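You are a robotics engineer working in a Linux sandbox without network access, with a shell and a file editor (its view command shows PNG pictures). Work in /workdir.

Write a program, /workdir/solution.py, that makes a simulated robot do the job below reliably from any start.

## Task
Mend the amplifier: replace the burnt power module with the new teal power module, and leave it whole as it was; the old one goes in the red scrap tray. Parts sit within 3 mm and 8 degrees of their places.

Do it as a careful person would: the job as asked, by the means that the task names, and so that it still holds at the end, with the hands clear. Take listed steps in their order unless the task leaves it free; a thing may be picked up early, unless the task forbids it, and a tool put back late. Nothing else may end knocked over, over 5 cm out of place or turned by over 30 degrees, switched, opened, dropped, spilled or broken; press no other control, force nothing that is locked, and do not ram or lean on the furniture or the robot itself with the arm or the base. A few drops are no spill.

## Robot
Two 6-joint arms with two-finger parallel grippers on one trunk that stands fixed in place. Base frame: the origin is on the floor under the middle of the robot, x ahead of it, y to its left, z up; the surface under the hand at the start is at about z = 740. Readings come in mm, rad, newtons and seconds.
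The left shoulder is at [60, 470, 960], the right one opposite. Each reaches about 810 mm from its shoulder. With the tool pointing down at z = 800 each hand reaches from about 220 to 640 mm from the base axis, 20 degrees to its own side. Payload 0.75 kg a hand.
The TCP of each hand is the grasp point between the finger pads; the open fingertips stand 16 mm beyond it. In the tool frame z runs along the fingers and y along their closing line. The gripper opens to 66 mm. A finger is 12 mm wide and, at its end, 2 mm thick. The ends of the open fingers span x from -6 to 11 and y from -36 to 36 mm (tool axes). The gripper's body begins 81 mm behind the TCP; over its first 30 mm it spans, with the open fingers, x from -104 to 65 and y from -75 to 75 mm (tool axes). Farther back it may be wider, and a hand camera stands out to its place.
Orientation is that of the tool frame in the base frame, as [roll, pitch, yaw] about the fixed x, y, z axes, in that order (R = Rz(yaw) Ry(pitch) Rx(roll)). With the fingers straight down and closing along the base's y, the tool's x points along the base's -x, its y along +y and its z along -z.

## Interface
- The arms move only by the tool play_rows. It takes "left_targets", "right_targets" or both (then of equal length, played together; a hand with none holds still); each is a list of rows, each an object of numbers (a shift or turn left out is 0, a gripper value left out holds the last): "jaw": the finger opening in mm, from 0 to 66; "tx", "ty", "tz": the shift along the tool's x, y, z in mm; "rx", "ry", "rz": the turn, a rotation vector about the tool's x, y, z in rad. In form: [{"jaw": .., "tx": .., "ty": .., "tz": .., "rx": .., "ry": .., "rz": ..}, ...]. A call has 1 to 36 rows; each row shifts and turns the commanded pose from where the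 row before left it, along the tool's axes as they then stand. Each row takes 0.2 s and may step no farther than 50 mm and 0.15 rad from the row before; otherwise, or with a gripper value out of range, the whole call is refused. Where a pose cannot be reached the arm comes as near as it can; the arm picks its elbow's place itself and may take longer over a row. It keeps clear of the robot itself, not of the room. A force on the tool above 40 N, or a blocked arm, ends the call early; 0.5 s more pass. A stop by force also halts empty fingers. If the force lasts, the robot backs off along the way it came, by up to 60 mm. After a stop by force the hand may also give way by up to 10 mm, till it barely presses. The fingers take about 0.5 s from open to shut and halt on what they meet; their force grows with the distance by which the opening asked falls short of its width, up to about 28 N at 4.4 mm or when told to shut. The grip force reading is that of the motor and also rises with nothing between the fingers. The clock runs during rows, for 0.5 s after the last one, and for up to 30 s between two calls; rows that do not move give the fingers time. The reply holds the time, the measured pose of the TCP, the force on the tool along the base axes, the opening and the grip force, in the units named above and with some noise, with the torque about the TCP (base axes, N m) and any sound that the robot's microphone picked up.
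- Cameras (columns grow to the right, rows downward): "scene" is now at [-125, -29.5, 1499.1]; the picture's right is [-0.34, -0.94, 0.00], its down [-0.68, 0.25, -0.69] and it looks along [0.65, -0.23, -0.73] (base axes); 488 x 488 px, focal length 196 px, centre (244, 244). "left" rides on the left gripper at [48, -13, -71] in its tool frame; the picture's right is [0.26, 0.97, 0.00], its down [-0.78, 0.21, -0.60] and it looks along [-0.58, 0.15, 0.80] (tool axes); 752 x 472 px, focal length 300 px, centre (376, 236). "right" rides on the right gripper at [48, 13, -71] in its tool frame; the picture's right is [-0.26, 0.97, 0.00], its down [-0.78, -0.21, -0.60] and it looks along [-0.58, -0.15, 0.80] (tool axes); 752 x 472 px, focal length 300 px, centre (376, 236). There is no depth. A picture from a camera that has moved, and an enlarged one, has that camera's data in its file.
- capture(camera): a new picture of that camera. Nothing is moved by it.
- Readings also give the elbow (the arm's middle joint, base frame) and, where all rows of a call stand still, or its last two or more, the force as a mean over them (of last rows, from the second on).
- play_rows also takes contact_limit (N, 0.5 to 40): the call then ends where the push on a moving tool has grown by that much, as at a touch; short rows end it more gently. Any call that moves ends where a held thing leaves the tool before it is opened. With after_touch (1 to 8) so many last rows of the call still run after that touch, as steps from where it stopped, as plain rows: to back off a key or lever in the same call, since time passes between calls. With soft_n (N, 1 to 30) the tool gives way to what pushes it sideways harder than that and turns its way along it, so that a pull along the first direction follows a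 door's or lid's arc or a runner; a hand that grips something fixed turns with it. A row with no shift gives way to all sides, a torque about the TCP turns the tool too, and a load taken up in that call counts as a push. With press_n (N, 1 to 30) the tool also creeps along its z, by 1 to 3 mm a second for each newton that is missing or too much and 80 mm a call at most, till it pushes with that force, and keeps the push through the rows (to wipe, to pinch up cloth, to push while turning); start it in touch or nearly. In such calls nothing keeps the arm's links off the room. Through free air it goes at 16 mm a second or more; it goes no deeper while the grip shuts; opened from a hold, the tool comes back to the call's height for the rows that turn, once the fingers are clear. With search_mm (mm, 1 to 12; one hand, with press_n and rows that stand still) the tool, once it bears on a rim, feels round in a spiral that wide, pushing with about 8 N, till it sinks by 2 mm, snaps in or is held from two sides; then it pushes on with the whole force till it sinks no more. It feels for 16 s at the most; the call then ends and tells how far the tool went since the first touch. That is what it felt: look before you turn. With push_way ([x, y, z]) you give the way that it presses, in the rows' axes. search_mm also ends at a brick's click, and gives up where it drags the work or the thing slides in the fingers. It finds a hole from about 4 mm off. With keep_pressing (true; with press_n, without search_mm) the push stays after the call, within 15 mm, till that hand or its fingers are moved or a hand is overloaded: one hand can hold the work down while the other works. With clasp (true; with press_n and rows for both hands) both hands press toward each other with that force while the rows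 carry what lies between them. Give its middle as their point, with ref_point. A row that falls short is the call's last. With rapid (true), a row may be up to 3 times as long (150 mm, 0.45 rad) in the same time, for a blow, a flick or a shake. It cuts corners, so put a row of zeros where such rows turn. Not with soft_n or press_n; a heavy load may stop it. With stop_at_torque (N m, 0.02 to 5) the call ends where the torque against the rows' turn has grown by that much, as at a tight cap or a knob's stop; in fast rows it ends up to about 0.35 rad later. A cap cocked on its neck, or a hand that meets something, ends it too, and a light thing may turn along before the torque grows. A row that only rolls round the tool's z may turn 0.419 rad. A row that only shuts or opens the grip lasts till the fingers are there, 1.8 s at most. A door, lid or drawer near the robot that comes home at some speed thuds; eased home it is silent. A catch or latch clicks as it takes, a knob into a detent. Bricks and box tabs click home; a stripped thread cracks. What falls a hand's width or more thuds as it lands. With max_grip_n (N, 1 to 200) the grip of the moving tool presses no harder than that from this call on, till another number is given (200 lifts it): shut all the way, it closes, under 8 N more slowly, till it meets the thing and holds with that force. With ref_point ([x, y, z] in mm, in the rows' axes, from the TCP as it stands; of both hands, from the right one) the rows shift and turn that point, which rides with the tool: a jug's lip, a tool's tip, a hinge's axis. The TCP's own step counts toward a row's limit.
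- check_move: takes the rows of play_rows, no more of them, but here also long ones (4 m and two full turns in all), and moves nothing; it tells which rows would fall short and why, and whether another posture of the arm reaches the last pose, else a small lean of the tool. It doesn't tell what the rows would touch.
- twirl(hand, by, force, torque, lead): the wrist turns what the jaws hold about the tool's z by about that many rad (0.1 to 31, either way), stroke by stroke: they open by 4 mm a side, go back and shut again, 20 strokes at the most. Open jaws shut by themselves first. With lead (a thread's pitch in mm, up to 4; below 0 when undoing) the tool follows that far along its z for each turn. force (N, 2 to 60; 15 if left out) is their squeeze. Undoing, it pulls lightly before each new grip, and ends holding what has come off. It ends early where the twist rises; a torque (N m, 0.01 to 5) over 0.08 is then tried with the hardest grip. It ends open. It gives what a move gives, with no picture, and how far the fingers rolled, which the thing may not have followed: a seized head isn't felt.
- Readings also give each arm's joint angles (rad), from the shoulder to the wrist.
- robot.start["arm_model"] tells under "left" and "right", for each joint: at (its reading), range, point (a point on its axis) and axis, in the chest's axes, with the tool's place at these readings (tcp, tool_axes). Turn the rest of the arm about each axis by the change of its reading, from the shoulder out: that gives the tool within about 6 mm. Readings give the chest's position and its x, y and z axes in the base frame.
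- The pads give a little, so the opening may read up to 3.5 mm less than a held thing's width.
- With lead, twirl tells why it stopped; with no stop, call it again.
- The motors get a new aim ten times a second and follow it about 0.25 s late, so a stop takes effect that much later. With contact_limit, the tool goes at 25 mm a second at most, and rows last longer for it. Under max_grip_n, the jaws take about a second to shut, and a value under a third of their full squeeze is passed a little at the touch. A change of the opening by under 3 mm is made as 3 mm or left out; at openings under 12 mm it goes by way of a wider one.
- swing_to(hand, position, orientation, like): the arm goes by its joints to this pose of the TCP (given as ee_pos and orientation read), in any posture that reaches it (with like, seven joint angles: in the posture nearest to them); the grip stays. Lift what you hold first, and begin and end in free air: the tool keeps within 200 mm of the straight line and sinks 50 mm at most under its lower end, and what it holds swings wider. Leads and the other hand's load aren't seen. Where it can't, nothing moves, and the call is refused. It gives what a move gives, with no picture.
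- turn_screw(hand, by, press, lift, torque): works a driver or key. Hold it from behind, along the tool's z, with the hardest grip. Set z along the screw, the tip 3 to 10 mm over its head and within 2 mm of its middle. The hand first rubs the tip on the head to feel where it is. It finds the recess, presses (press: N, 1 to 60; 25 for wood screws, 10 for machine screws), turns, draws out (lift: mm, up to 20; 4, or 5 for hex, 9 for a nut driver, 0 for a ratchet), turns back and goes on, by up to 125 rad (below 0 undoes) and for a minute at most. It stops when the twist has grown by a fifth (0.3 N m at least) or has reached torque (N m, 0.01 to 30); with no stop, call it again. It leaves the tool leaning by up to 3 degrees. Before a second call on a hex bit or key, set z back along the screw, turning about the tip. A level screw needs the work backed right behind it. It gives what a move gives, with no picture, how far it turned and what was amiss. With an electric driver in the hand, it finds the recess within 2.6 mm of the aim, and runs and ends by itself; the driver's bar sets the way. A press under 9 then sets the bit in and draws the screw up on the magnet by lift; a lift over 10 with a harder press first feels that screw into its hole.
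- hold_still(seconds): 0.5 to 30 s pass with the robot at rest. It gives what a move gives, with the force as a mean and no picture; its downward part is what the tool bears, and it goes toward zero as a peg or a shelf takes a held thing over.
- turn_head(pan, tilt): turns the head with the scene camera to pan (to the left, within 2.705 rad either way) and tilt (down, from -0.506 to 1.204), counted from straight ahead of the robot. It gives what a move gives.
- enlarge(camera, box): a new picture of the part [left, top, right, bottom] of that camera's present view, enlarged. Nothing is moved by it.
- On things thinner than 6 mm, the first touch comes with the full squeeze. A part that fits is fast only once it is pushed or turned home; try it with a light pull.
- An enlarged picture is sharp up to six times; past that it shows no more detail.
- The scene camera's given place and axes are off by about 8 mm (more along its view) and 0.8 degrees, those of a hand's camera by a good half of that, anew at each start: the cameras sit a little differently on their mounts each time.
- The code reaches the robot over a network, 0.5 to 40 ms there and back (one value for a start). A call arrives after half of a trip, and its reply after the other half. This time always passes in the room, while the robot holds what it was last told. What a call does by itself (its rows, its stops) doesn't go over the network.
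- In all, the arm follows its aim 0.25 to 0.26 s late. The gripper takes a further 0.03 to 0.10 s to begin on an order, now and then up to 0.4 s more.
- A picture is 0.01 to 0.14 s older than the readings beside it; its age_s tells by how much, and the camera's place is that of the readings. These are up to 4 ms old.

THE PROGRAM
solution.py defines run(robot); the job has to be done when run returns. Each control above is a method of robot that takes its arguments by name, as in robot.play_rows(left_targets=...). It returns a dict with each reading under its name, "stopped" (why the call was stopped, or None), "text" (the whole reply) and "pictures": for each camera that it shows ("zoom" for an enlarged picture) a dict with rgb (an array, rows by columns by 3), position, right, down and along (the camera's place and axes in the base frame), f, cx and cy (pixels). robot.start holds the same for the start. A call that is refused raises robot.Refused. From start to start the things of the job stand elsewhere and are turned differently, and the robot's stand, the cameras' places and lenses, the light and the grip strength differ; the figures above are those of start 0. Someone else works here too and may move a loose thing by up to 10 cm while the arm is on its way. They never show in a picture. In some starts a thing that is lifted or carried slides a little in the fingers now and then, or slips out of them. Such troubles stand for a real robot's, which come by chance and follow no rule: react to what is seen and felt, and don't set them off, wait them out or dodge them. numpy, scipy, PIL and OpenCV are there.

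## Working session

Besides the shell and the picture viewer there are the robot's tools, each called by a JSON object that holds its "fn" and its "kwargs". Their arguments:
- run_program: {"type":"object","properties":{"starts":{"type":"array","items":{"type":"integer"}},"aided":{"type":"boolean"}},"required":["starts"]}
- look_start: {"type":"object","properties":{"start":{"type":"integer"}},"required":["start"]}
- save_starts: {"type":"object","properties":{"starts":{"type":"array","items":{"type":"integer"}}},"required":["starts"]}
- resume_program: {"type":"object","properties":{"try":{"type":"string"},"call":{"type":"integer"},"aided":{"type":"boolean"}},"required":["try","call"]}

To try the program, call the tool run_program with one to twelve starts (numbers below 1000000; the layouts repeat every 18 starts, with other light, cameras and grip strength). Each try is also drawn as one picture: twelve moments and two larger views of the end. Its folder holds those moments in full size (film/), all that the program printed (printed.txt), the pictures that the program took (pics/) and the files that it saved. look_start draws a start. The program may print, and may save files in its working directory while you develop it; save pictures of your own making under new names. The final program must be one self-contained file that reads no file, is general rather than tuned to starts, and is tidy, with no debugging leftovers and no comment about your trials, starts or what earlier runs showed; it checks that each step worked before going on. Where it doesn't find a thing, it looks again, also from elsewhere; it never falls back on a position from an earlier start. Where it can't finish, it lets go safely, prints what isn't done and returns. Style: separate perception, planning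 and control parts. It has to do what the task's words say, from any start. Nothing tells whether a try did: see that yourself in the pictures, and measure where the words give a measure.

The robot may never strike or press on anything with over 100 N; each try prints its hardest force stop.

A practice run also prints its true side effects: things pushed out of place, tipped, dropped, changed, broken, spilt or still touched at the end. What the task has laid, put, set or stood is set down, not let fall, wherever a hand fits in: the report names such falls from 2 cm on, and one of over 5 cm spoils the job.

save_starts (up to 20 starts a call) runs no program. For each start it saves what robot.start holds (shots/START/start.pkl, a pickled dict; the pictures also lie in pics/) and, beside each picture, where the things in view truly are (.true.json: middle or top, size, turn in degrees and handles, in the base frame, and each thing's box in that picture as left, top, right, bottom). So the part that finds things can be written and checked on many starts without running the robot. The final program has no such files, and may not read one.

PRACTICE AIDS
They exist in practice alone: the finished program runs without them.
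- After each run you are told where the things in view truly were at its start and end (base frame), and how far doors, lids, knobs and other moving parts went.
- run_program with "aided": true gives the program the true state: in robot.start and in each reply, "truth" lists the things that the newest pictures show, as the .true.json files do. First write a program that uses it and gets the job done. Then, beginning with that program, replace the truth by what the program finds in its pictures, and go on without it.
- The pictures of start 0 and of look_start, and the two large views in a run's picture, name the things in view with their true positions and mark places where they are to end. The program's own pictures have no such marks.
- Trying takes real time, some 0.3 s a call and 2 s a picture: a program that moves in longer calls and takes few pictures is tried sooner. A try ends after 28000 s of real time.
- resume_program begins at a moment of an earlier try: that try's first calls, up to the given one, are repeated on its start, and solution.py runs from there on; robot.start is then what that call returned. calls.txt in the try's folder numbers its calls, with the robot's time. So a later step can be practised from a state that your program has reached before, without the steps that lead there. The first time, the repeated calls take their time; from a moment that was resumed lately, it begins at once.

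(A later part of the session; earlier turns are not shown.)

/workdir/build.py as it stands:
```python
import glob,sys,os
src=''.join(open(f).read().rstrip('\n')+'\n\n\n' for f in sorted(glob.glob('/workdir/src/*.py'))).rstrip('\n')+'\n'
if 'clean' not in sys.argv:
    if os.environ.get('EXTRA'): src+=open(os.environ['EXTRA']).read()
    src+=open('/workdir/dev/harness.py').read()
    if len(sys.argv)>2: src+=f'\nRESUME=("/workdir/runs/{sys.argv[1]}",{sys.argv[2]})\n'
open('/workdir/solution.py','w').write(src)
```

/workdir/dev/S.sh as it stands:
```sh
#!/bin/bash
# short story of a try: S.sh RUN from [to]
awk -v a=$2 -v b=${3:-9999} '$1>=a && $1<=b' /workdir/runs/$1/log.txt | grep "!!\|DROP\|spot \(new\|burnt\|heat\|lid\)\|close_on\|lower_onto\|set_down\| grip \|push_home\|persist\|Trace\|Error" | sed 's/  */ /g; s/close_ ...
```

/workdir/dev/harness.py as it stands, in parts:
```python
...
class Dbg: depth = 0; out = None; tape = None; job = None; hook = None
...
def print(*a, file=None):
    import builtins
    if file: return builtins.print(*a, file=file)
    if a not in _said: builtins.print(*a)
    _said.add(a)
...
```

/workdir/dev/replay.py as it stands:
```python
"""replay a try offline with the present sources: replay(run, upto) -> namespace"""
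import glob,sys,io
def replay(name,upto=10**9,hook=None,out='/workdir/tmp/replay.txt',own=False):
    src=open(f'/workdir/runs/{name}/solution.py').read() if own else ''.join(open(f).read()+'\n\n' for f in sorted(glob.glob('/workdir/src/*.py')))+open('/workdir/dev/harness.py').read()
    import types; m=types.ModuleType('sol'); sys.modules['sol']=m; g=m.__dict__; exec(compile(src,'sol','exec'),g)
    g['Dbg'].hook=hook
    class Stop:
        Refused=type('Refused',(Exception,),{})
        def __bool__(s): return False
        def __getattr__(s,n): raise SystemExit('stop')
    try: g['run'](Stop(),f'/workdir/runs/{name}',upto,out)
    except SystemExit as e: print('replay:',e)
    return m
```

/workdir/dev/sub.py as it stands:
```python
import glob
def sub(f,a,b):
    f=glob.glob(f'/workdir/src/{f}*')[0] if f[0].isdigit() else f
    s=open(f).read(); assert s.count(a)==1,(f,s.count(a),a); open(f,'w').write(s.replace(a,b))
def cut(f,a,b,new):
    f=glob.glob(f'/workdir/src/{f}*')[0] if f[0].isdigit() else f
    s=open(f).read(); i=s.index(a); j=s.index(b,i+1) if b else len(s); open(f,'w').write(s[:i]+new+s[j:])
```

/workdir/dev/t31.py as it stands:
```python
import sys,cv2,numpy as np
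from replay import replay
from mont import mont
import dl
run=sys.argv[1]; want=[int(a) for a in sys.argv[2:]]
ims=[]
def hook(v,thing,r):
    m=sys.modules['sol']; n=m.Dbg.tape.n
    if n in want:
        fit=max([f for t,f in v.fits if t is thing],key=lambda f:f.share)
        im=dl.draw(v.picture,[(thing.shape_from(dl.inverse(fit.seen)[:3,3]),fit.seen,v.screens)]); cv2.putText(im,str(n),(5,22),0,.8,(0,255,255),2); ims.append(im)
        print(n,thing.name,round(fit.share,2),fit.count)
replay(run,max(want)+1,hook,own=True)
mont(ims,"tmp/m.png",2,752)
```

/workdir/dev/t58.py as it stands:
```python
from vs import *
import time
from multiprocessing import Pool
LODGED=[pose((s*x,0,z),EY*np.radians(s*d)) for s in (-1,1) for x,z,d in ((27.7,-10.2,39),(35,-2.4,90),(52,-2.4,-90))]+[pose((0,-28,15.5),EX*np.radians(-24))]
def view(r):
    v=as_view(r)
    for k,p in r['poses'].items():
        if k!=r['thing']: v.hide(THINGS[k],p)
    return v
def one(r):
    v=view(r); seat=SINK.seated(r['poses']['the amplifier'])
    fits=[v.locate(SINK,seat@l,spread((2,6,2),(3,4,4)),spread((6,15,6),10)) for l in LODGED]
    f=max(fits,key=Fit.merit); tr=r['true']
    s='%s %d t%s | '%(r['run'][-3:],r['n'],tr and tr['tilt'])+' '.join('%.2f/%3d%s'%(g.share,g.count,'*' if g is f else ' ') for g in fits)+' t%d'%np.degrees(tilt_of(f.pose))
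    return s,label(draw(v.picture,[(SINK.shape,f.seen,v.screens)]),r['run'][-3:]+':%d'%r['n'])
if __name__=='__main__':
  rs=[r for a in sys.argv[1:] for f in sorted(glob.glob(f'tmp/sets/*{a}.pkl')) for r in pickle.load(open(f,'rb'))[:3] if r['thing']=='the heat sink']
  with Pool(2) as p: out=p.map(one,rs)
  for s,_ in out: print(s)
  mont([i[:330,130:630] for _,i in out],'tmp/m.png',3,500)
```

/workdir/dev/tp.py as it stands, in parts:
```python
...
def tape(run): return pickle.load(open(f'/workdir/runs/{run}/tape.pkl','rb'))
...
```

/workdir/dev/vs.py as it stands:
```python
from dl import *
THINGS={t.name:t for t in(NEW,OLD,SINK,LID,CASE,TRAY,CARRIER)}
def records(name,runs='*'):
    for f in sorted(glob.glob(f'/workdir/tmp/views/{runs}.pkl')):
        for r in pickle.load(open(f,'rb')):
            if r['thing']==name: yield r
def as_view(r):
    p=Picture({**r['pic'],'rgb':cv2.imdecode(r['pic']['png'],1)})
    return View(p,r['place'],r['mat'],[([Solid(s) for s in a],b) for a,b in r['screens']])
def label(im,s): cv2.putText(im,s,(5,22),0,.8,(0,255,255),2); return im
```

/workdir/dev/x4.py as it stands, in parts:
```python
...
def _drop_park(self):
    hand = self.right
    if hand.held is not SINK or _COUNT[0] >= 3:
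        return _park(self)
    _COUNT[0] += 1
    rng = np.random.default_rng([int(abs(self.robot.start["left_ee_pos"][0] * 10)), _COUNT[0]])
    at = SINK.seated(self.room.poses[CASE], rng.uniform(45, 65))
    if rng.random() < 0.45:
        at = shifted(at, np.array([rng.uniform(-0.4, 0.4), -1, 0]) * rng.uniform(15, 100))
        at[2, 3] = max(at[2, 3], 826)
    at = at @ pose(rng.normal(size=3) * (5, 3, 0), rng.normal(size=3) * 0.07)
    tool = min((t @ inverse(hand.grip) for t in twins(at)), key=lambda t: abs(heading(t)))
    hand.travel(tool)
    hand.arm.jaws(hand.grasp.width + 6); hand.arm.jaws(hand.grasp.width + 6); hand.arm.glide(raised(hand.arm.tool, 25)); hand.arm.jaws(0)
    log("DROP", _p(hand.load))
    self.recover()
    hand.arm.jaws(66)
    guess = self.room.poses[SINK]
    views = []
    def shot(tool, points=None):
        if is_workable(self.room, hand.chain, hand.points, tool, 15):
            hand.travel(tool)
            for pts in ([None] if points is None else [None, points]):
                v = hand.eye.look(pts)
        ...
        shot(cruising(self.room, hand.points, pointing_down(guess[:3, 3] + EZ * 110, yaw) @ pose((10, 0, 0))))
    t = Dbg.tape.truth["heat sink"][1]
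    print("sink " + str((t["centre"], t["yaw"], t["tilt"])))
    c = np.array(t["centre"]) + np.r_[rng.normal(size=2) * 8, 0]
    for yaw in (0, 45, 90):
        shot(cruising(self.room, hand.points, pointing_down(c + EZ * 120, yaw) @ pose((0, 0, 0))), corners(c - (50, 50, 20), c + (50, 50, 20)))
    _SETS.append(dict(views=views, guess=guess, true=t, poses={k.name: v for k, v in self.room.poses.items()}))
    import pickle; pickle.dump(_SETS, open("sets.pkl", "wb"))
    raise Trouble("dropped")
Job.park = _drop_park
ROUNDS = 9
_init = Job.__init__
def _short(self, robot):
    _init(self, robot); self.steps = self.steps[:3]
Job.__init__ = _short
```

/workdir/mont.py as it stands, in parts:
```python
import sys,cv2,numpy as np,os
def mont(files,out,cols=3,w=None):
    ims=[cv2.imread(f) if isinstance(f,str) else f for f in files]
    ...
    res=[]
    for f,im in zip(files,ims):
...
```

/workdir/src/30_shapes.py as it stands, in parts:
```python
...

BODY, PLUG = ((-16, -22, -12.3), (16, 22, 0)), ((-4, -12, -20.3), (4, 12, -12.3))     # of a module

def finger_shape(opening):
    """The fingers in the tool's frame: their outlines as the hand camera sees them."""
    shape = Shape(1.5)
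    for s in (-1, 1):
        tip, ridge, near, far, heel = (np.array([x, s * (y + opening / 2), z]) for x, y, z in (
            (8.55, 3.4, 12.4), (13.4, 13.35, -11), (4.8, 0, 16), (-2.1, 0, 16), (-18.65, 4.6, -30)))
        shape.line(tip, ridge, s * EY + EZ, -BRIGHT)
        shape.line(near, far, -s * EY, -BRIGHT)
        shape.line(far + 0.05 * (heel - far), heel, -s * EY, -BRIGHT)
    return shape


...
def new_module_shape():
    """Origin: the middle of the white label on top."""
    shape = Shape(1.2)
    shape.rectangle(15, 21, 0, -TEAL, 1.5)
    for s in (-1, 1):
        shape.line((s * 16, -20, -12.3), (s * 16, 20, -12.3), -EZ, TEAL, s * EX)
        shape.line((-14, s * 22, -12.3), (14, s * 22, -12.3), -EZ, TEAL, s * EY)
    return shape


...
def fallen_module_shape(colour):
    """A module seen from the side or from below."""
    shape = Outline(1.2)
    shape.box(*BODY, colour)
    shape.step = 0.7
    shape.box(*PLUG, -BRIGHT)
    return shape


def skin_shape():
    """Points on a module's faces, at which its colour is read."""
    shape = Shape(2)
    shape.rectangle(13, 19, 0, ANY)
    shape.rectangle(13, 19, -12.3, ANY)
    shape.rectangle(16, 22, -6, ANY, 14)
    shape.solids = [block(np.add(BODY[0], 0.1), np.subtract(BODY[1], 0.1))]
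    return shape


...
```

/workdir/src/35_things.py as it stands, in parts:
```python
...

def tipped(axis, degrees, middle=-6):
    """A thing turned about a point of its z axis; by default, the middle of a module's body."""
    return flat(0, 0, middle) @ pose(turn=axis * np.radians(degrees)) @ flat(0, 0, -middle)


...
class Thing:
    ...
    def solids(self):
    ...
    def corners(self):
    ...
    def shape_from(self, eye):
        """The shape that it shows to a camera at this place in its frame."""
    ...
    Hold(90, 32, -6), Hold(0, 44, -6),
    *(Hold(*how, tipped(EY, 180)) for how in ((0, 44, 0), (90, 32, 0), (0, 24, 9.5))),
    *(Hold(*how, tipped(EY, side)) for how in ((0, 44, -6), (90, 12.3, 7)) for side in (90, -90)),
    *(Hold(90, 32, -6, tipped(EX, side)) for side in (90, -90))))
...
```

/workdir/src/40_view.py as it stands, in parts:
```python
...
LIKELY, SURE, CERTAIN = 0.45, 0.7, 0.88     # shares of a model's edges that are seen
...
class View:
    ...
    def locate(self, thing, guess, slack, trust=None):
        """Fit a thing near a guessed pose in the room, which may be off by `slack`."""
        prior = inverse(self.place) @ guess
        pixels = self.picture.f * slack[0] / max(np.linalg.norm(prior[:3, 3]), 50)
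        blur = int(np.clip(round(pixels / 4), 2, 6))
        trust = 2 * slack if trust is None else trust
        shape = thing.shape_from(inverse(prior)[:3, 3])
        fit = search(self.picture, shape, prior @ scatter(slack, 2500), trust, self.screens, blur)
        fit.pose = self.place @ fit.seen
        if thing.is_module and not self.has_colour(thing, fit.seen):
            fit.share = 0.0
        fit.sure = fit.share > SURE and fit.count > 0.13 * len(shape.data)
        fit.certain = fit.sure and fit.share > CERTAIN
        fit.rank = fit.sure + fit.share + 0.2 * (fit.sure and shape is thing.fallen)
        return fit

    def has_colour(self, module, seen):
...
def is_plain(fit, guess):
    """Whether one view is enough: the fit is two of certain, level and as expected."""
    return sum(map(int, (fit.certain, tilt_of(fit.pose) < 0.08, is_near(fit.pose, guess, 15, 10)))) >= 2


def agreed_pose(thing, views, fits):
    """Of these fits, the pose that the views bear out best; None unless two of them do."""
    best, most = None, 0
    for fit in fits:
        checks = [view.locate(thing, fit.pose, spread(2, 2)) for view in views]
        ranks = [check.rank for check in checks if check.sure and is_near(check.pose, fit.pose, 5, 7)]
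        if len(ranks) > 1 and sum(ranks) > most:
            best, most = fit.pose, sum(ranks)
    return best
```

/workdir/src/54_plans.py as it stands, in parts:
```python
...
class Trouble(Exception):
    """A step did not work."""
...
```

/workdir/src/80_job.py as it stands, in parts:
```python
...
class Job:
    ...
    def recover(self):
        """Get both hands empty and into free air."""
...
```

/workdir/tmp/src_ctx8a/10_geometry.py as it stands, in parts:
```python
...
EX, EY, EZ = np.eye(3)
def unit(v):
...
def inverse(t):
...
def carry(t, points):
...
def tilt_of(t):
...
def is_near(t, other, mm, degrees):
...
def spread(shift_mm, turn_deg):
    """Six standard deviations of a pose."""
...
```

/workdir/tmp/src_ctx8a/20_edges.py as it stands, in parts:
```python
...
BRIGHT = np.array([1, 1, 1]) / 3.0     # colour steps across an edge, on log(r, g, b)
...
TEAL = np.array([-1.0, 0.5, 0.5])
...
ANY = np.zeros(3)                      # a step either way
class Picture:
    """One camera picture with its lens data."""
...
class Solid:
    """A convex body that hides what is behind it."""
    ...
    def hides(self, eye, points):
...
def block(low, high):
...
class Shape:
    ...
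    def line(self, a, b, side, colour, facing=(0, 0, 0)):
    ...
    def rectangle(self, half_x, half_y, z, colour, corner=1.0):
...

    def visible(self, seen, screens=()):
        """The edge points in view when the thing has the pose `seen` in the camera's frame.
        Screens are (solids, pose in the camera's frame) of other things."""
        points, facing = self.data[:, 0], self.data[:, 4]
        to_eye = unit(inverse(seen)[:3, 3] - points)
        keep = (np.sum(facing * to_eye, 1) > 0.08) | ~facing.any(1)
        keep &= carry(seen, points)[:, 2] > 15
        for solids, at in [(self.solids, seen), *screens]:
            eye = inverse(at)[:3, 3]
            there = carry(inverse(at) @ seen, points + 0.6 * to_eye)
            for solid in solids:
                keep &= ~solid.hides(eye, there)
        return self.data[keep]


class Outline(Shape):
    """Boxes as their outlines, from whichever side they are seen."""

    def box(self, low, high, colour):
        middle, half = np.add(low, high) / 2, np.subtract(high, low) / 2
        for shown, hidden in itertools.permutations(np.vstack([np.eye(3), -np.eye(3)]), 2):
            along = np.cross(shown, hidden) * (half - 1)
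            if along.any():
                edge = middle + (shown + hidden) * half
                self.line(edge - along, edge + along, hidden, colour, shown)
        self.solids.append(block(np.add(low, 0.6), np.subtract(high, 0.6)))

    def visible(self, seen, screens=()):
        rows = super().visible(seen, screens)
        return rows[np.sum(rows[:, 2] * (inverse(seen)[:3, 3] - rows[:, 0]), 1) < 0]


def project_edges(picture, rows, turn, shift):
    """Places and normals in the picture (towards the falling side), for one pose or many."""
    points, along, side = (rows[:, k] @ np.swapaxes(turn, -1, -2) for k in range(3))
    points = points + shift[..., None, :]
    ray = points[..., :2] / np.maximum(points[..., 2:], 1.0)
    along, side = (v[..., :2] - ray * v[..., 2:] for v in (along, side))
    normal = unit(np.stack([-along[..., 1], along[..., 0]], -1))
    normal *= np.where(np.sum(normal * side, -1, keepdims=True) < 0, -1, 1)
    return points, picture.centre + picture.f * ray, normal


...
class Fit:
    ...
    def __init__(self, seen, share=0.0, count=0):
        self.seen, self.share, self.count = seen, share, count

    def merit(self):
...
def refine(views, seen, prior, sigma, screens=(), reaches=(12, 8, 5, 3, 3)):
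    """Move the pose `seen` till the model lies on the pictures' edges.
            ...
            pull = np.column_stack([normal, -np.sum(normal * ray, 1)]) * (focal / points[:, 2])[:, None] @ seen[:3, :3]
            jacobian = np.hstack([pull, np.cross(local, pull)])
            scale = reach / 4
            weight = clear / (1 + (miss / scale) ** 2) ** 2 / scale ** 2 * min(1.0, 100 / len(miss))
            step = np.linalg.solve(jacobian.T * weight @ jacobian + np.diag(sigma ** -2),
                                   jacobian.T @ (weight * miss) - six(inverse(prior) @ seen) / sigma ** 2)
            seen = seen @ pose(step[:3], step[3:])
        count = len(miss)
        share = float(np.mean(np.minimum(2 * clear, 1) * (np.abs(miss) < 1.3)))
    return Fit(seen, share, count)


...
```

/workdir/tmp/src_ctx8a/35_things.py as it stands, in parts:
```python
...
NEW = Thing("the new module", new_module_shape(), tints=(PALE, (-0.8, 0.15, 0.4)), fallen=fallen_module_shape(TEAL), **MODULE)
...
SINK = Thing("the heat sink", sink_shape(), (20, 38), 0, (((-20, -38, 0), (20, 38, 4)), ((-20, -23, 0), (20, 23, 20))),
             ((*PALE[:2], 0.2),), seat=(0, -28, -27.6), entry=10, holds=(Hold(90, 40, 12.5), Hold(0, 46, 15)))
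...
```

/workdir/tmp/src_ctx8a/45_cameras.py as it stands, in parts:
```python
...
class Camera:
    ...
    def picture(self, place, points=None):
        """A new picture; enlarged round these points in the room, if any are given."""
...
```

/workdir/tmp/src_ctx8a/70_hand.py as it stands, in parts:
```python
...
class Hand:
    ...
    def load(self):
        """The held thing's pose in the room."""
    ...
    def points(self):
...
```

View /workdir/tmp/m.png

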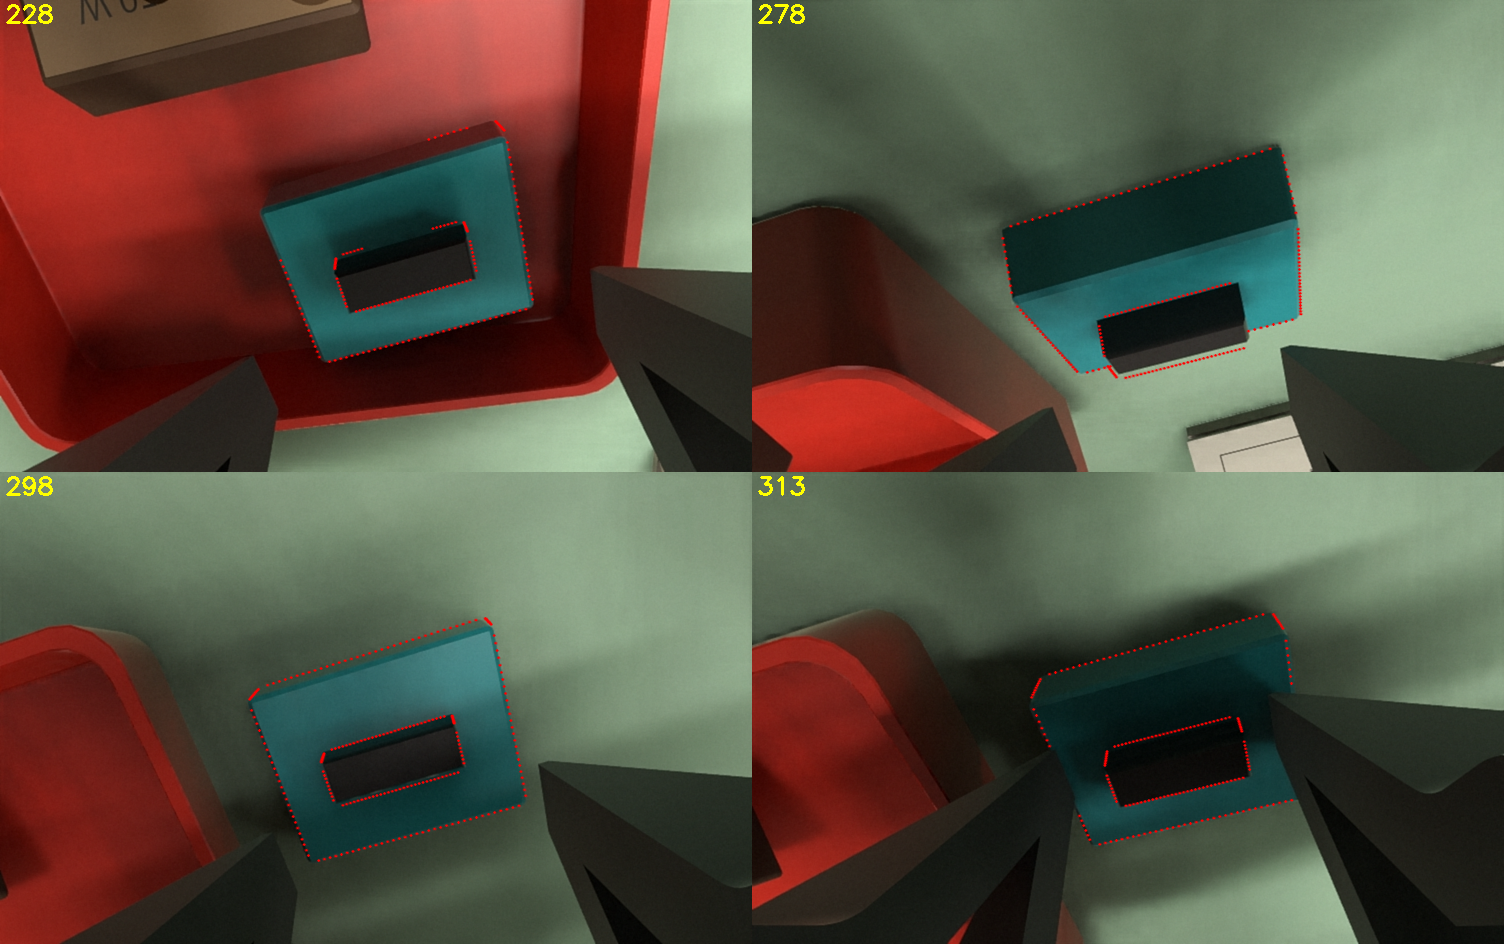

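```bash
cd /workdir; sed -n 34,75p dev/dl.py; cat > dev/t61.py <<'EOF'
from vs import *
from replay import replay
obs=[]
def hook(v,thing,r):
    m=sys.modules['sol']; n=m.Dbg.tape.n
    fit=max([f for t,f in v.fits if t is thing],key=lambda f:f.share)
    if thing.is_module and v.picture.f>400 and thing.shape_from(inverse(fit.seen)[:3,3]) is thing.fallen and fit.share>.5:
        obs.append((thing.name,n,fit.share,dict(rgb=v.picture.rgb,f=v.picture.f,cx=v.picture.centre[0],cy=v.picture.centre[1],right=[1,0,0],down=[0,1,0],along=[0,0,1],position=[0,0,0]),fit.seen,[([s.points for s in a],b) for a,b in v.screens[:1]]))
replay(sys.argv[1],10**9,hook,own=True)
pickle.dump(obs,open(f'tmp/fallen_{sys.argv[1]}.pkl','wb')); print([(o[1],round(o[2],2)) for o in obs])
EOF
export PYTHONPATH=$PYTHONPATH:dev:.; (python3 dev/t61.py 034_start115 | tail -1) & (python3 dev/t61.py 034_start116 | tail -1); wait; dev/S.sh 034_start116 170 330 | cut -c1-125
```

```text
    for it in range(iters):
        cache={}
        def get(p):
            key=id(p) if per_pic else 0
            if key not in cache:
                a=(p,) if per_pic else ()
                shape=build(*a,**q); cache[key]=shape,np.stack([(build(*a,**{**q,k:q[k]+1e-5}).data[:,0]-shape.data[:,0])/1e-5 for k in names],-1),{r.tobytes():i for i,r in enumerate(shape.data)}
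            return cache[key]
        H=np.eye(len(names))*1.; g=np.zeros(len(names)); shares=[]
        for o in obs:
            prior=o[3] if len(o)>3 else o[1]
            fit=refine([(p,get(p)[0]) for p in o[0]],o[1],prior,sigma,o[2],(5,3,3)); o[1]=fit.seen; shares.append(fit.share); seen=o[1]
            Js=[];Ms=[];Ws=[]
            for p in o[0]:
                shape,D,key=get(p)
                rows=shape.visible(seen,o[2]); idx=np.array([key[r.tobytes()] for r in rows])
                pts,px,n=project_edges(p,rows,seen[:3,:3],seen[:3,3]); keep=p.inside(px,8)
                if keep.sum()<5: continue
                off,clear=find_edges(p,px[keep],n[keep],rows[keep,3],reach)
                ray=pts[keep,:2]/pts[keep,2:]; n=n[keep]
                pull=np.column_stack([n,-np.sum(n*ray,1)])*(p.f/pts[keep,2])[:,None]@seen[:3,:3]
                Js.append(np.hstack([pull,np.cross(rows[keep,0],pull),np.einsum('ni,nik->nk',pull,D[idx[keep]])])); Ms.append(off); Ws.append(clear/(1+(off/(reach/3))**2)**2)
            if not Js: continue
            J=np.vstack(Js); m=np.concatenate(Ms); w=np.concatenate(Ws)
            A=J.T*w@J; b=J.T@(w*m); A[:6,:6]+=np.diag(sigma**-2); b[:6]-=six(inverse(prior)@seen)/sigma**2; Ai=np.linalg.inv(A[:6,:6])
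            H+=A[6:,6:]-A[6:,:6]@Ai@A[:6,6:]; g+=b[6:]-A[6:,:6]@Ai@b[:6]
        st=np.linalg.solve(H,g)
        for k,s in zip(names,st): q[k]+=s
    if verbose:
        sd=np.sqrt(np.diag(np.linalg.inv(H)))
        print(' '.join(f'{k}={q[k]:.2f}({s:.2f})' for k,s in zip(names,sd))); print('shares',np.array(shares))
    return q
def calib(d):
    ps=[load(f) for f in sorted(glob.glob(d+'/p*_f.pkl'))[:3]]
    js=[p.d['read']['right_gripper_width'] for p in ps]
    f=search(ps[0],finger_shape(js[0]),inverse(CAM0)@scatter(spread(5,0.3),4000),spread(10,0.5),blur=5)
    f=refine([(p,finger_shape(j)) for p,j in zip(ps,js)],f.seen,inverse(CAM0),spread(4,.3),reaches=(5,3,3,2))
    return f.seen
def scr(p,tool): return [(finger_solids(round(p.d['read']['right_gripper_width'])),tool)]
def plot(series,title='',size=(640,400),dots=True):
    W,H=size; im=np.full((H,W,3),255,np.uint8)
    xs=np.concatenate([np.ravel(s[0]) for s in series]); ys=np.concatenate([np.ravel(s[1]) for s in series])
[(228, 0.72), (235, 0.92), (278, 0.57), (288, 0.63), (298, 0.69), (308, 0.92), (313, 0.78), (337, 0.77), (349, 0.59), (360, 0.78), (371, 0.68)]
[]
 170 DROP the new module [366.2 -175.3 867.7 y-3.8 t1.0]
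 170 !! seat Trouble('dropped')
 178 spot new module [374.5 -179.8 760.6 y-5.5 t27.7] (0.78, 164) 58 true(374 -188 750 y-6 t29)
 180 new module grasp[-2.1 0.0 3.2 y0.0 t30.0] w44 o58 False
 183 spot new module [375.0 -180.1 760.2 y-5.4 t28.9] (0.82, 141) 1 true(374 -188 750 y-6 t29)
 187 spot new module None (0.69, 141) 1 true(374 -188 750 y-6 t29)
 187 !! confirm Trouble('the new module is no longer seen where it was')
 193 spot new module [375.1 -179.7 759.0 y-5.3 t27.3] (0.8, 164) 77 true(374 -188 750 y-6 t29)
 195 new module grasp[-2.1 0.0 3.2 y0.0 t30.0] w44 o58 False
 198 spot new module [375.0 -180.0 760.2 y-5.5 t28.9] (0.78, 141) 1 true(374 -188 750 y-6 t29)
 205 spot new module None (0.69, 141) 1 true(374 -188 750 y-6 t29)
 205 !! confirm Trouble('the new module is no longer seen where it was')
 211 spot new module T[357.5 -172.3 735.8 y-0.9 t77.5] (0.78, 164) 77 true(374 -188 750 y-6 t29)
 213 !! plan_grasp Trouble('the fingers cannot get at the new module')
 213 !! pick Trouble('the new module is hemmed in')
 219 spot new module [374.0 -179.5 760.3 y-5.8 t28.6] (0.87, 196) 77 true(374 -188 750 y-6 t29)
 221 new module grasp[-2.1 0.0 3.2 y0.0 t30.0] w44 o58 False
 224 spot new module [374.8 -179.9 760.0 y-5.4 t28.9] (0.8, 141) 1 true(374 -188 750 y-6 t29)
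 229 spot new module None (0.69, 141) 1 true(374 -188 750 y-6 t29)
 229 !! confirm Trouble('the new module is no longer seen where it was')
 235 spot new module [374.0 -179.6 761.4 y-6.0 t28.5] (0.79, 141) 77 true(374 -188 750 y-6 t29)
 237 new module grasp[-2.1 0.0 3.2 y0.0 t30.0] w44 o58 False
 240 spot new module [374.8 -180.0 760.2 y-5.4 t28.9] (0.79, 141) 1 true(374 -188 750 y-6 t29)
 244 spot new module None (0.7, 141) 1 true(374 -188 750 y-6 t29)
 244 !! confirm Trouble('the new module is no longer seen where it was')
 250 spot new module [374.7 -179.8 761.6 y-5.6 t27.4] (0.84, 131) 96 true(374 -188 750 y-6 t29)
 252 new module grasp[-2.1 0.0 3.2 y0.0 t30.0] w44 o58 False
 255 spot new module [375.0 -180.2 760.2 y-5.4 t28.9] (0.79, 141) 1 true(374 -188 750 y-6 t29)
 264 spot new module [375.5 -180.1 759.6 y-5.5 t28.2] (0.7, 141) 1 true(374 -188 750 y-6 t29)
 267 grip 0.3 0.1 0.1 -0.1 0.1 -0.4 load [373.2 -182.2 839.3 y-5.0 t29.4] true(372 -191 830 y-6 t29)
 270 grip -0.3 0.1 0.4 -0.0 -0.3 -0.2 load [343.0 -350.4 785.4 y90.3 t0.3] true(342 -358 773 y-90 t1)
 270 lower_onto [340.0 -350.0 760.3 y90.0 t0.0]
 283 spot new module [338.4 -348.1 761.5 y90.8 t1.7] (0.88, 164) 96 true(339 -356 750 y-90 t0)
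 285 new module grasp[-0.0 -2.8 3.0 y-90.0 t0.0] w32 o46 True
 288 spot new module [339.2 -348.6 761.5 y90.5 t0.7] (1.0, 131) 1 true(339 -356 750 y-90 t0)
 297 spot new module [339.3 -348.8 761.1 y90.4 t0.7] (0.93, 131) 1 true(339 -356 750 y-90 t0)
 305 grip 0.1 0.0 -2.8 -0.5 0.0 -0.0 load [335.1 -350.3 837.3 y90.5 t0.6] true(335 -358 825 y89 t1)
 308 grip 0.1 0.0 -5.2 -0.1 0.7 -0.2 load [398.5 -49.0 799.4 y-178.7 t0.9] true(406 -58 789 y0 t0)
 318 grip 0.1 0.1 -5.1 -0.0 0.7 -0.2 load [399.2 -49.6 788.5 y-178.5 t0.4] true(406 -58 778 y0 t1)
 318 push_home [398.9 -49.6 772.7 y-178.4 t0.0]
```

```bash
cd /workdir; cat > tmp/ed.py <<'EOF'
from sub import *
cut('20','class Outline','    def visible(self, seen, screens=()):\n        rows','''class Outline(Shape):
    """Boxes with bevelled edges as their outlines, from whichever side they are seen."""

    def box(self, low, high, bevel, colour):
        insets = bevel * (1 - np.eye(3))
        faces = [corners(np.add(low, inset), np.subtract(high, inset)) for inset in insets]
        hull = ConvexHull(np.vstack(faces))
        for face, k in np.ndindex(hull.neighbors.shape):
            shown, hidden = hull.equations[[face, hull.neighbors[face, k]], :3]
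            a, b = hull.points[np.delete(hull.simplices[face], k)]
            if shown @ hidden < 0.99 and np.linalg.norm(b - a) > 3:
                self.line(a, b, hidden, colour, shown)
        self.solids.append(block(np.add(low, bevel), np.subtract(high, bevel)))

''')
sub('30','shape.box(*BODY, colour)','shape.box(*BODY, 0.8, colour)')
sub('30','shape.box(*PLUG, -BRIGHT)','shape.box(*PLUG, 0.4, -BRIGHT)')
EOF
export PYTHONPATH=$PYTHONPATH:dev:.; python3 tmp/ed.py; cat > dev/t62.py <<'EOF'
from vs import *
from scipy.optimize import minimize
raw=pickle.load(open('tmp/fallen_034_start115.pkl','rb'))
obs=[(Picture(o[3]),o[4],[([Solid(s) for s in a],b) for a,b in o[5]]) for o in raw]
def build(q):
    bx,by,zt,zb,c,px,py,pz,pc=q
    s=Outline(1.2); s.box((-bx,-by,zb),(bx,by,zt),c,TEAL); s.step=.7; s.box((-px,-py,pz),(px,py,zb),pc,-BRIGHT); return s
def score(q,v=False):
    s=build(q); out=[]
    for p,seen,scr in obs:
        f=refine([(p,s)],seen,seen,spread(9,5),scr,(8,5,3,3)); out.append(f.share)
    if v: print(np.array(q),np.array(out),np.mean(out).round(3),flush=True)
    return np.mean(out)
q=np.array([16,22,0,-12.3,.8,4,12,-20.3,.4]); best=score(q,1)
for st in (.4,.2,.1):
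  for rep in range(2):
    for k in (7,5,6,3,2,4,8):
        for d in (1,-1):
            while True:
                t=q.copy(); t[k]+=d*st
                if t[4]<.05 or t[8]<.05: break
                s=score(t)
                if s>best+.002: q,best=t,s
                else: break
  score(q,1)
EOF
time python3 dev/t62.py
```

```text
[ 16.   22.    0.  -12.3   0.8   4.   12.  -20.3   0.4] [0.69 0.73 0.59 0.62 0.86 0.86 0.73 0.73 0.68 0.78 0.61] 0.717
[ 16.   22.    0.  -12.7   0.8   3.6  12.  -19.9   0.4] [0.7  0.73 0.95 0.94 0.7  0.7  0.76 0.76 0.91 0.75 0.65] 0.777
[ 16.   22.    0.  -12.9   1.    4.   11.8 -19.9   0.4] [0.91 0.94 0.94 0.91 0.92 0.89 0.87 0.98 0.88 0.93 0.7 ] 0.896
[ 16.   22.    0.  -13.    1.    4.   11.8 -19.9   0.4] [0.9  0.93 0.96 0.95 0.91 0.87 0.91 0.99 0.81 0.97 0.7 ] 0.9
real	0m15.980s
user	0m16.036s
sys	0m0.084s
```

```bash
cd /workdir; cat > tmp/ed.py <<'EOF'
from sub import *
sub('30','BODY, PLUG = ((-16, -22, -12.3), (16, 22, 0)), ((-4, -12, -20.3), (4, 12, -12.3))','BODY, PLUG = ((-16, -22, -13.3), (16, 22, -0.3)), ((-4, -11.9, -20.3), (4, 11.9, -13.3))')
sub('30','shape.box(*BODY, 0.8, colour)','shape.box(*BODY, 1.0, colour)')
sub('30','''    shape.rectangle(13, 19, -12.3, ANY)''','''    shape.rectangle(13, 19, -13.3, ANY)''')
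sub('35','middle=-6)','middle=-6.7)')
sub('35','(0, 24, 9.5)','(0, 24, 8.5)')
sub('35','(90, 12.3, 7)','(90, 13, 7)')
EOF
export PYTHONPATH=$PYTHONPATH:dev:.; python3 tmp/ed.py; sed -i '/^q=np.array/,$d' dev/t62.py; cat >> dev/t62.py <<'EOF'
for px,py,pc in ((4,11.9,.4),(4,12,.5),(4,12,.8),(3.9,11.9,.4),(3.8,11.8,.2),(3.85,11.85,.05),(4,11.8,.4)): score([16,22,-.3,-13.3,1,px,py,-20.3,pc],1)
EOF
python3 dev/t62.py;  python3 dev/t31.py 034_start116 183 187 | tail -3
```

```text
[ 16.   22.   -0.3 -13.3   1.    4.   11.9 -20.3   0.4] [0.84 0.89 0.91 0.91 0.94 0.89 0.9  0.95 0.93 0.93 0.71] 0.892
[ 16.   22.   -0.3 -13.3   1.    4.   12.  -20.3   0.5] [0.84 0.91 1.   0.92 0.91 0.91 0.83 0.91 0.87 0.93 0.74] 0.887
[ 16.   22.   -0.3 -13.3   1.    4.   12.  -20.3   0.8] [0.82 0.89 0.83 0.83 0.91 0.71 0.71 0.69 0.72 0.94 0.74] 0.8
[ 16.   22.   -0.3 -13.3   1.    3.9  11.9 -20.3   0.4] [0.83 0.89 0.9  0.93 0.82 0.83 0.9  0.93 0.88 0.93 0.73] 0.87
[ 16.   22.   -0.3 -13.3   1.    3.8  11.8 -20.3   0.2] [0.84 0.91 0.91 0.88 0.86 0.88 0.9  0.94 0.92 0.93 0.73] 0.882
[ 16.    22.    -0.3  -13.3    1.     3.85  11.85 -20.3    0.05] [0.86 0.89 0.87 0.86 0.93 0.72 0.9  0.84 0.93 0.92 0.72] 0.857
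[ 16.   22.   -0.3 -13.3   1.    4.   11.8 -20.3   0.4] [0.91 0.92 0.88 0.91 0.9  0.89 0.87 0.94 0.93 0.94 0.73] 0.892
187 the new module 0.69 141
fit the new module: the new module is no longer seen where it was
replay: stop
```

View /workdir/tmp/m.png

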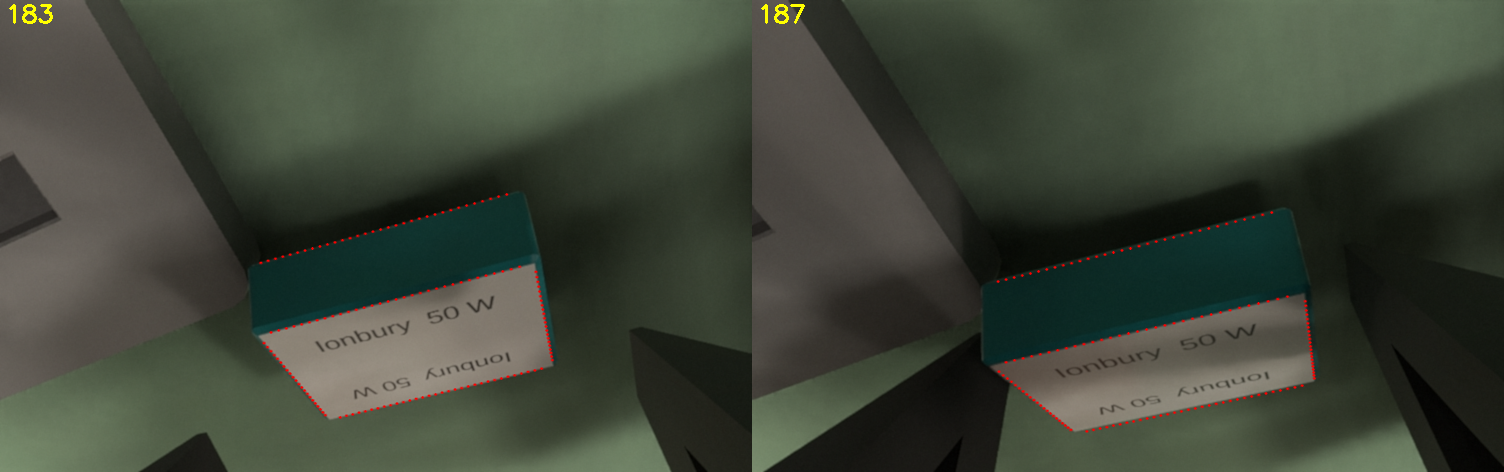

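```bash
cd /workdir; cat > tmp/ed.py <<'EOF'
from sub import *
sub('30','''    shape.rectangle(15, 21, 0, -TEAL, 1.5)
    for s in (-1, 1):
''','''    for s in (-1, 1):
        for colour, way in ((-TEAL, 1), (ANY, -1)):     # at a slant the teal border behind the label is hidden
            shape.line((s * 15, -19.5, 0), (s * 15, 19.5, 0), s * EX, colour, way * (s * EX + 1.2 * EZ))
            shape.line((-13.5, s * 21, 0), (13.5, s * 21, 0), s * EY, colour, way * (s * EY + 1.2 * EZ))
''')
s=open('dev/x4.py').read()
i=s.index('    self.recover()'); j=s.index('    raise Trouble("dropped")')
s=s[:i]+s[j:]
s=s.replace('_COUNT[0] >= 3','_COUNT[0] >= 2 or not hand.grasp.fits_case').replace('ROUNDS = 9\n','').replace('self.steps = self.steps[:3]','''self.steps = self.steps[:3] + [("refit the heat sink", lambda: self.fit(SINK))]''')
s=s.replace('_COUNT[0] >= 2','_COUNT[0] >= 1')
open('dev/x5.py','w').write(s)
EOF
export PYTHONPATH=$PYTHONPATH:dev:.; python3 tmp/ed.py; cat dev/x5.py; EXTRA=dev/x5.py python3 build.py; python3 -c "import solution; print(len(solution.NEW.shape.data),len(solution.NEW.fallen.data),len(solution.SINK.shape.data))"
```

```text
# dev only: let the heat sink fall near its seat, and take pictures of how it lies
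_park = Job.park
_COUNT = [0]
_SETS = []
def _drop_park(self):
    hand = self.right
    if hand.held is not SINK or _COUNT[0] >= 1 or not hand.grasp.fits_case:
        return _park(self)
    _COUNT[0] += 1
    rng = np.random.default_rng([int(abs(self.robot.start["left_ee_pos"][0] * 10)), _COUNT[0]])
    at = SINK.seated(self.room.poses[CASE], rng.uniform(45, 65))
    if rng.random() < 0.45:
        at = shifted(at, np.array([rng.uniform(-0.4, 0.4), -1, 0]) * rng.uniform(15, 100))
        at[2, 3] = max(at[2, 3], 826)
    at = at @ pose(rng.normal(size=3) * (5, 3, 0), rng.normal(size=3) * 0.07)
    tool = min((t @ inverse(hand.grip) for t in twins(at)), key=lambda t: abs(heading(t)))
    hand.travel(tool)
    hand.arm.jaws(hand.grasp.width + 6); hand.arm.jaws(hand.grasp.width + 6); hand.arm.glide(raised(hand.arm.tool, 25)); hand.arm.jaws(0)
    log("DROP", _p(hand.load))
    raise Trouble("dropped")
Job.park = _drop_park
_init = Job.__init__
def _short(self, robot):
    _init(self, robot); self.steps = self.steps[:3] + [("refit the heat sink", lambda: self.fit(SINK))]
Job.__init__ = _short
328 1936 718
```

```bash
cd /workdir; cat > tmp/ed.py <<'EOF'
from sub import *
cut('20','        points, facing = self.data[:, 0]','\n\nclass Outline','''        to_eye = unit(inverse(seen)[:3, 3] - self.data[:, 0])
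        keep = self._turned_to(to_eye) & (carry(seen, self.data[:, 0])[:, 2] > 15)
        rows, points = self.data[keep], (self.data[:, 0] + 0.6 * to_eye)[keep]
        hidden = np.zeros(len(rows), bool)
        for solids, at in [(self.solids, seen), *screens]:
            eye, there = inverse(at)[:3, 3], carry(inverse(at) @ seen, points)
            for solid in solids:
                hidden |= solid.hides(eye, there)
        return rows[~hidden]

    def _turned_to(self, to_eye):
        facing = self.data[:, 4]
        return (np.sum(facing * to_eye, 1) > 0.08) | ~facing.any(1)
''')
cut('20','    def visible(self, seen, screens=()):\n        rows = super','\n\ndef project_edges','''    def _turned_to(self, to_eye):
        return super()._turned_to(to_eye) & (np.sum(self.data[:, 2] * to_eye, 1) < 0)
''')
sub('40','''        fit.sure = fit.share > SURE and fit.count > 0.13 * len(shape.data)
        fit.certain = fit.sure and fit.share > CERTAIN
''','''        in_view = fit.count / max(1, len(shape.visible(fit.seen)))
        fit.sure, fit.certain = fit.share > SURE and in_view > 0.2, fit.share > CERTAIN and in_view > 0.45
''')
sub('dev/x5.py','_SETS = []\n','')
EOF
export PYTHONPATH=$PYTHONPATH:dev:.; python3 tmp/ed.py; EXTRA=dev/x5.py python3 build.py; python3 dev/t59.py 034 035_start12[3-5]
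```

```text
111 70 heat true [421.0, -58.0, 770.0] t38 -> ([420.0, -47.0, 770.0], 37) 15s [0.83/145/t36] [0.82/204/t40 0.78/220/t90 0.75/211/t20] [0.85/199/t39 0.70/233/t94]
111 265 new  true [435.0, -67.0, 761.0] t7 -> ([432.0, -56.0, 763.0], 9) 12s [0.88/159/t6] [0.90/147/t6] [0.74/59/t87 0.84/153/t8 0.80/153/t9]
114 74 heat true [434.0, -137.0, 779.0] t71 -> None 18s [0.75/254/t89] [0.80/136/t8 0.72/331/t34] [0.74/231/t95]
114 174 new  true [383.0, -28.0, 771.0] t90 -> None 16s [0.97/35/t66] [] [0.74/110/t147]
115 214 new  true [497.0, -281.0, 754.0] t180 -> None 20s [] [] []
116 176 new  true [374.0, -188.0, 750.0] t29 -> ([369.0, -178.0, 750.0], 28) 23s [] [0.78/164/t27] [0.78/164/t27]
123 86 heat true [422.0, -57.0, 770.0] t39 -> ([458.0, -56.0, 750.0], 1) 17s [0.88/251/t37 0.82/60/t3] [0.77/248/t43 0.76/267/t36 0.71/256/t88] [0.91/60/t1 0.80/261/t37 0.79/279/t33] plain
124 82 heat true [355.0, -85.0, 797.0] t25 -> ([362.0, -96.0, 797.0], 25) 13s [0.99/204/t24] [1.00/219/t24 0.72/264/t88] [1.00/260/t24 0.73/310/t35]
125 77 heat true [422.0, -161.0, 750.0] t0 -> ([415.0, -147.0, 750.0], 1) 3s [1.00/251/t0] plain
```

```bash
cd /workdir; cat > tmp/ed.py <<'EOF'
from sub import *
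cut('40','        in_view = fit.count','        return fit\n','''        in_view = fit.count / max(1, len(shape.visible(fit.seen)))
        fit.sure = fit.share > SURE and in_view > 0.2
        fit.clear = fit.sure and in_view > 0.45
        fit.certain = fit.clear and fit.share > CERTAIN
        fit.rank = fit.share + fit.sure + fit.clear * (1.2 if shape is thing.fallen else 1)
''')
sub('40','''    """Whether one view is enough: the fit is two of certain, level and as expected."""
    return sum(map(int, (fit.certain, tilt_of(fit.pose) < 0.08, is_near(fit.pose, guess, 15, 10)))) >= 2
''','''    """Whether one view is enough: the fit is clear, and two of certain, level and as expected."""
    return fit.clear and sum(map(int, (fit.certain, tilt_of(fit.pose) < 0.08, is_near(fit.pose, guess, 15, 10)))) >= 2
''')
sub('40','''        ranks = [check.rank for check in checks if check.sure and is_near(check.pose, fit.pose, 5, 7)]
        if len(ranks) > 1 and sum(ranks) > most:
            best, most = fit.pose, sum(ranks)
''','''        checks = [check for check in checks if check.sure and is_near(check.pose, fit.pose, 5, 7)]
        support = sum(check.rank for check in checks)
        if len(checks) > 1 and any(check.clear for check in checks) and support > most:
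            best, most = fit.pose, support
''')
sub('20','''        self.seen, self.share, self.count = seen, share, count
''','''        self.seen, self.share, self.count = seen, float(share), count
''')
sub('20','share = float(np.mean(np.minimum(2 * clear, 1) * (np.abs(miss) < 1.3)))','share = np.mean(np.minimum(2 * clear, 1) * (np.abs(miss) < 1.3))')
EOF
export PYTHONPATH=$PYTHONPATH:dev:.; python3 tmp/ed.py; EXTRA=dev/x5.py python3 build.py; python3 dev/t59.py 034_start111 035_start12[34]
```

```text
111 70 heat true [421.0, -58.0, 770.0] t38 -> ([420.0, -47.0, 770.0], 37) 15s [0.83/145/t36] [0.82/204/t40 0.78/220/t90 0.75/211/t20] [0.85/199/t39 0.70/233/t94]
111 265 new  true [435.0, -67.0, 761.0] t7 -> ([432.0, -56.0, 763.0], 9) 11s [0.88/159/t6] [0.90/147/t6] [0.84/153/t8 0.80/153/t9 0.74/59/t87]
123 86 heat true [422.0, -57.0, 770.0] t39 -> ([421.0, -53.0, 767.0], 38) 23s [0.88/251/t37 0.82/60/t3] [0.77/248/t43 0.76/267/t36 0.71/256/t88] [0.80/261/t37 0.79/279/t33 0.74/278/t39]
124 82 heat true [355.0, -85.0, 797.0] t25 -> ([362.0, -96.0, 797.0], 25) 13s [0.99/204/t24] [1.00/219/t24 0.72/264/t88] [1.00/260/t24 0.73/310/t35]
```

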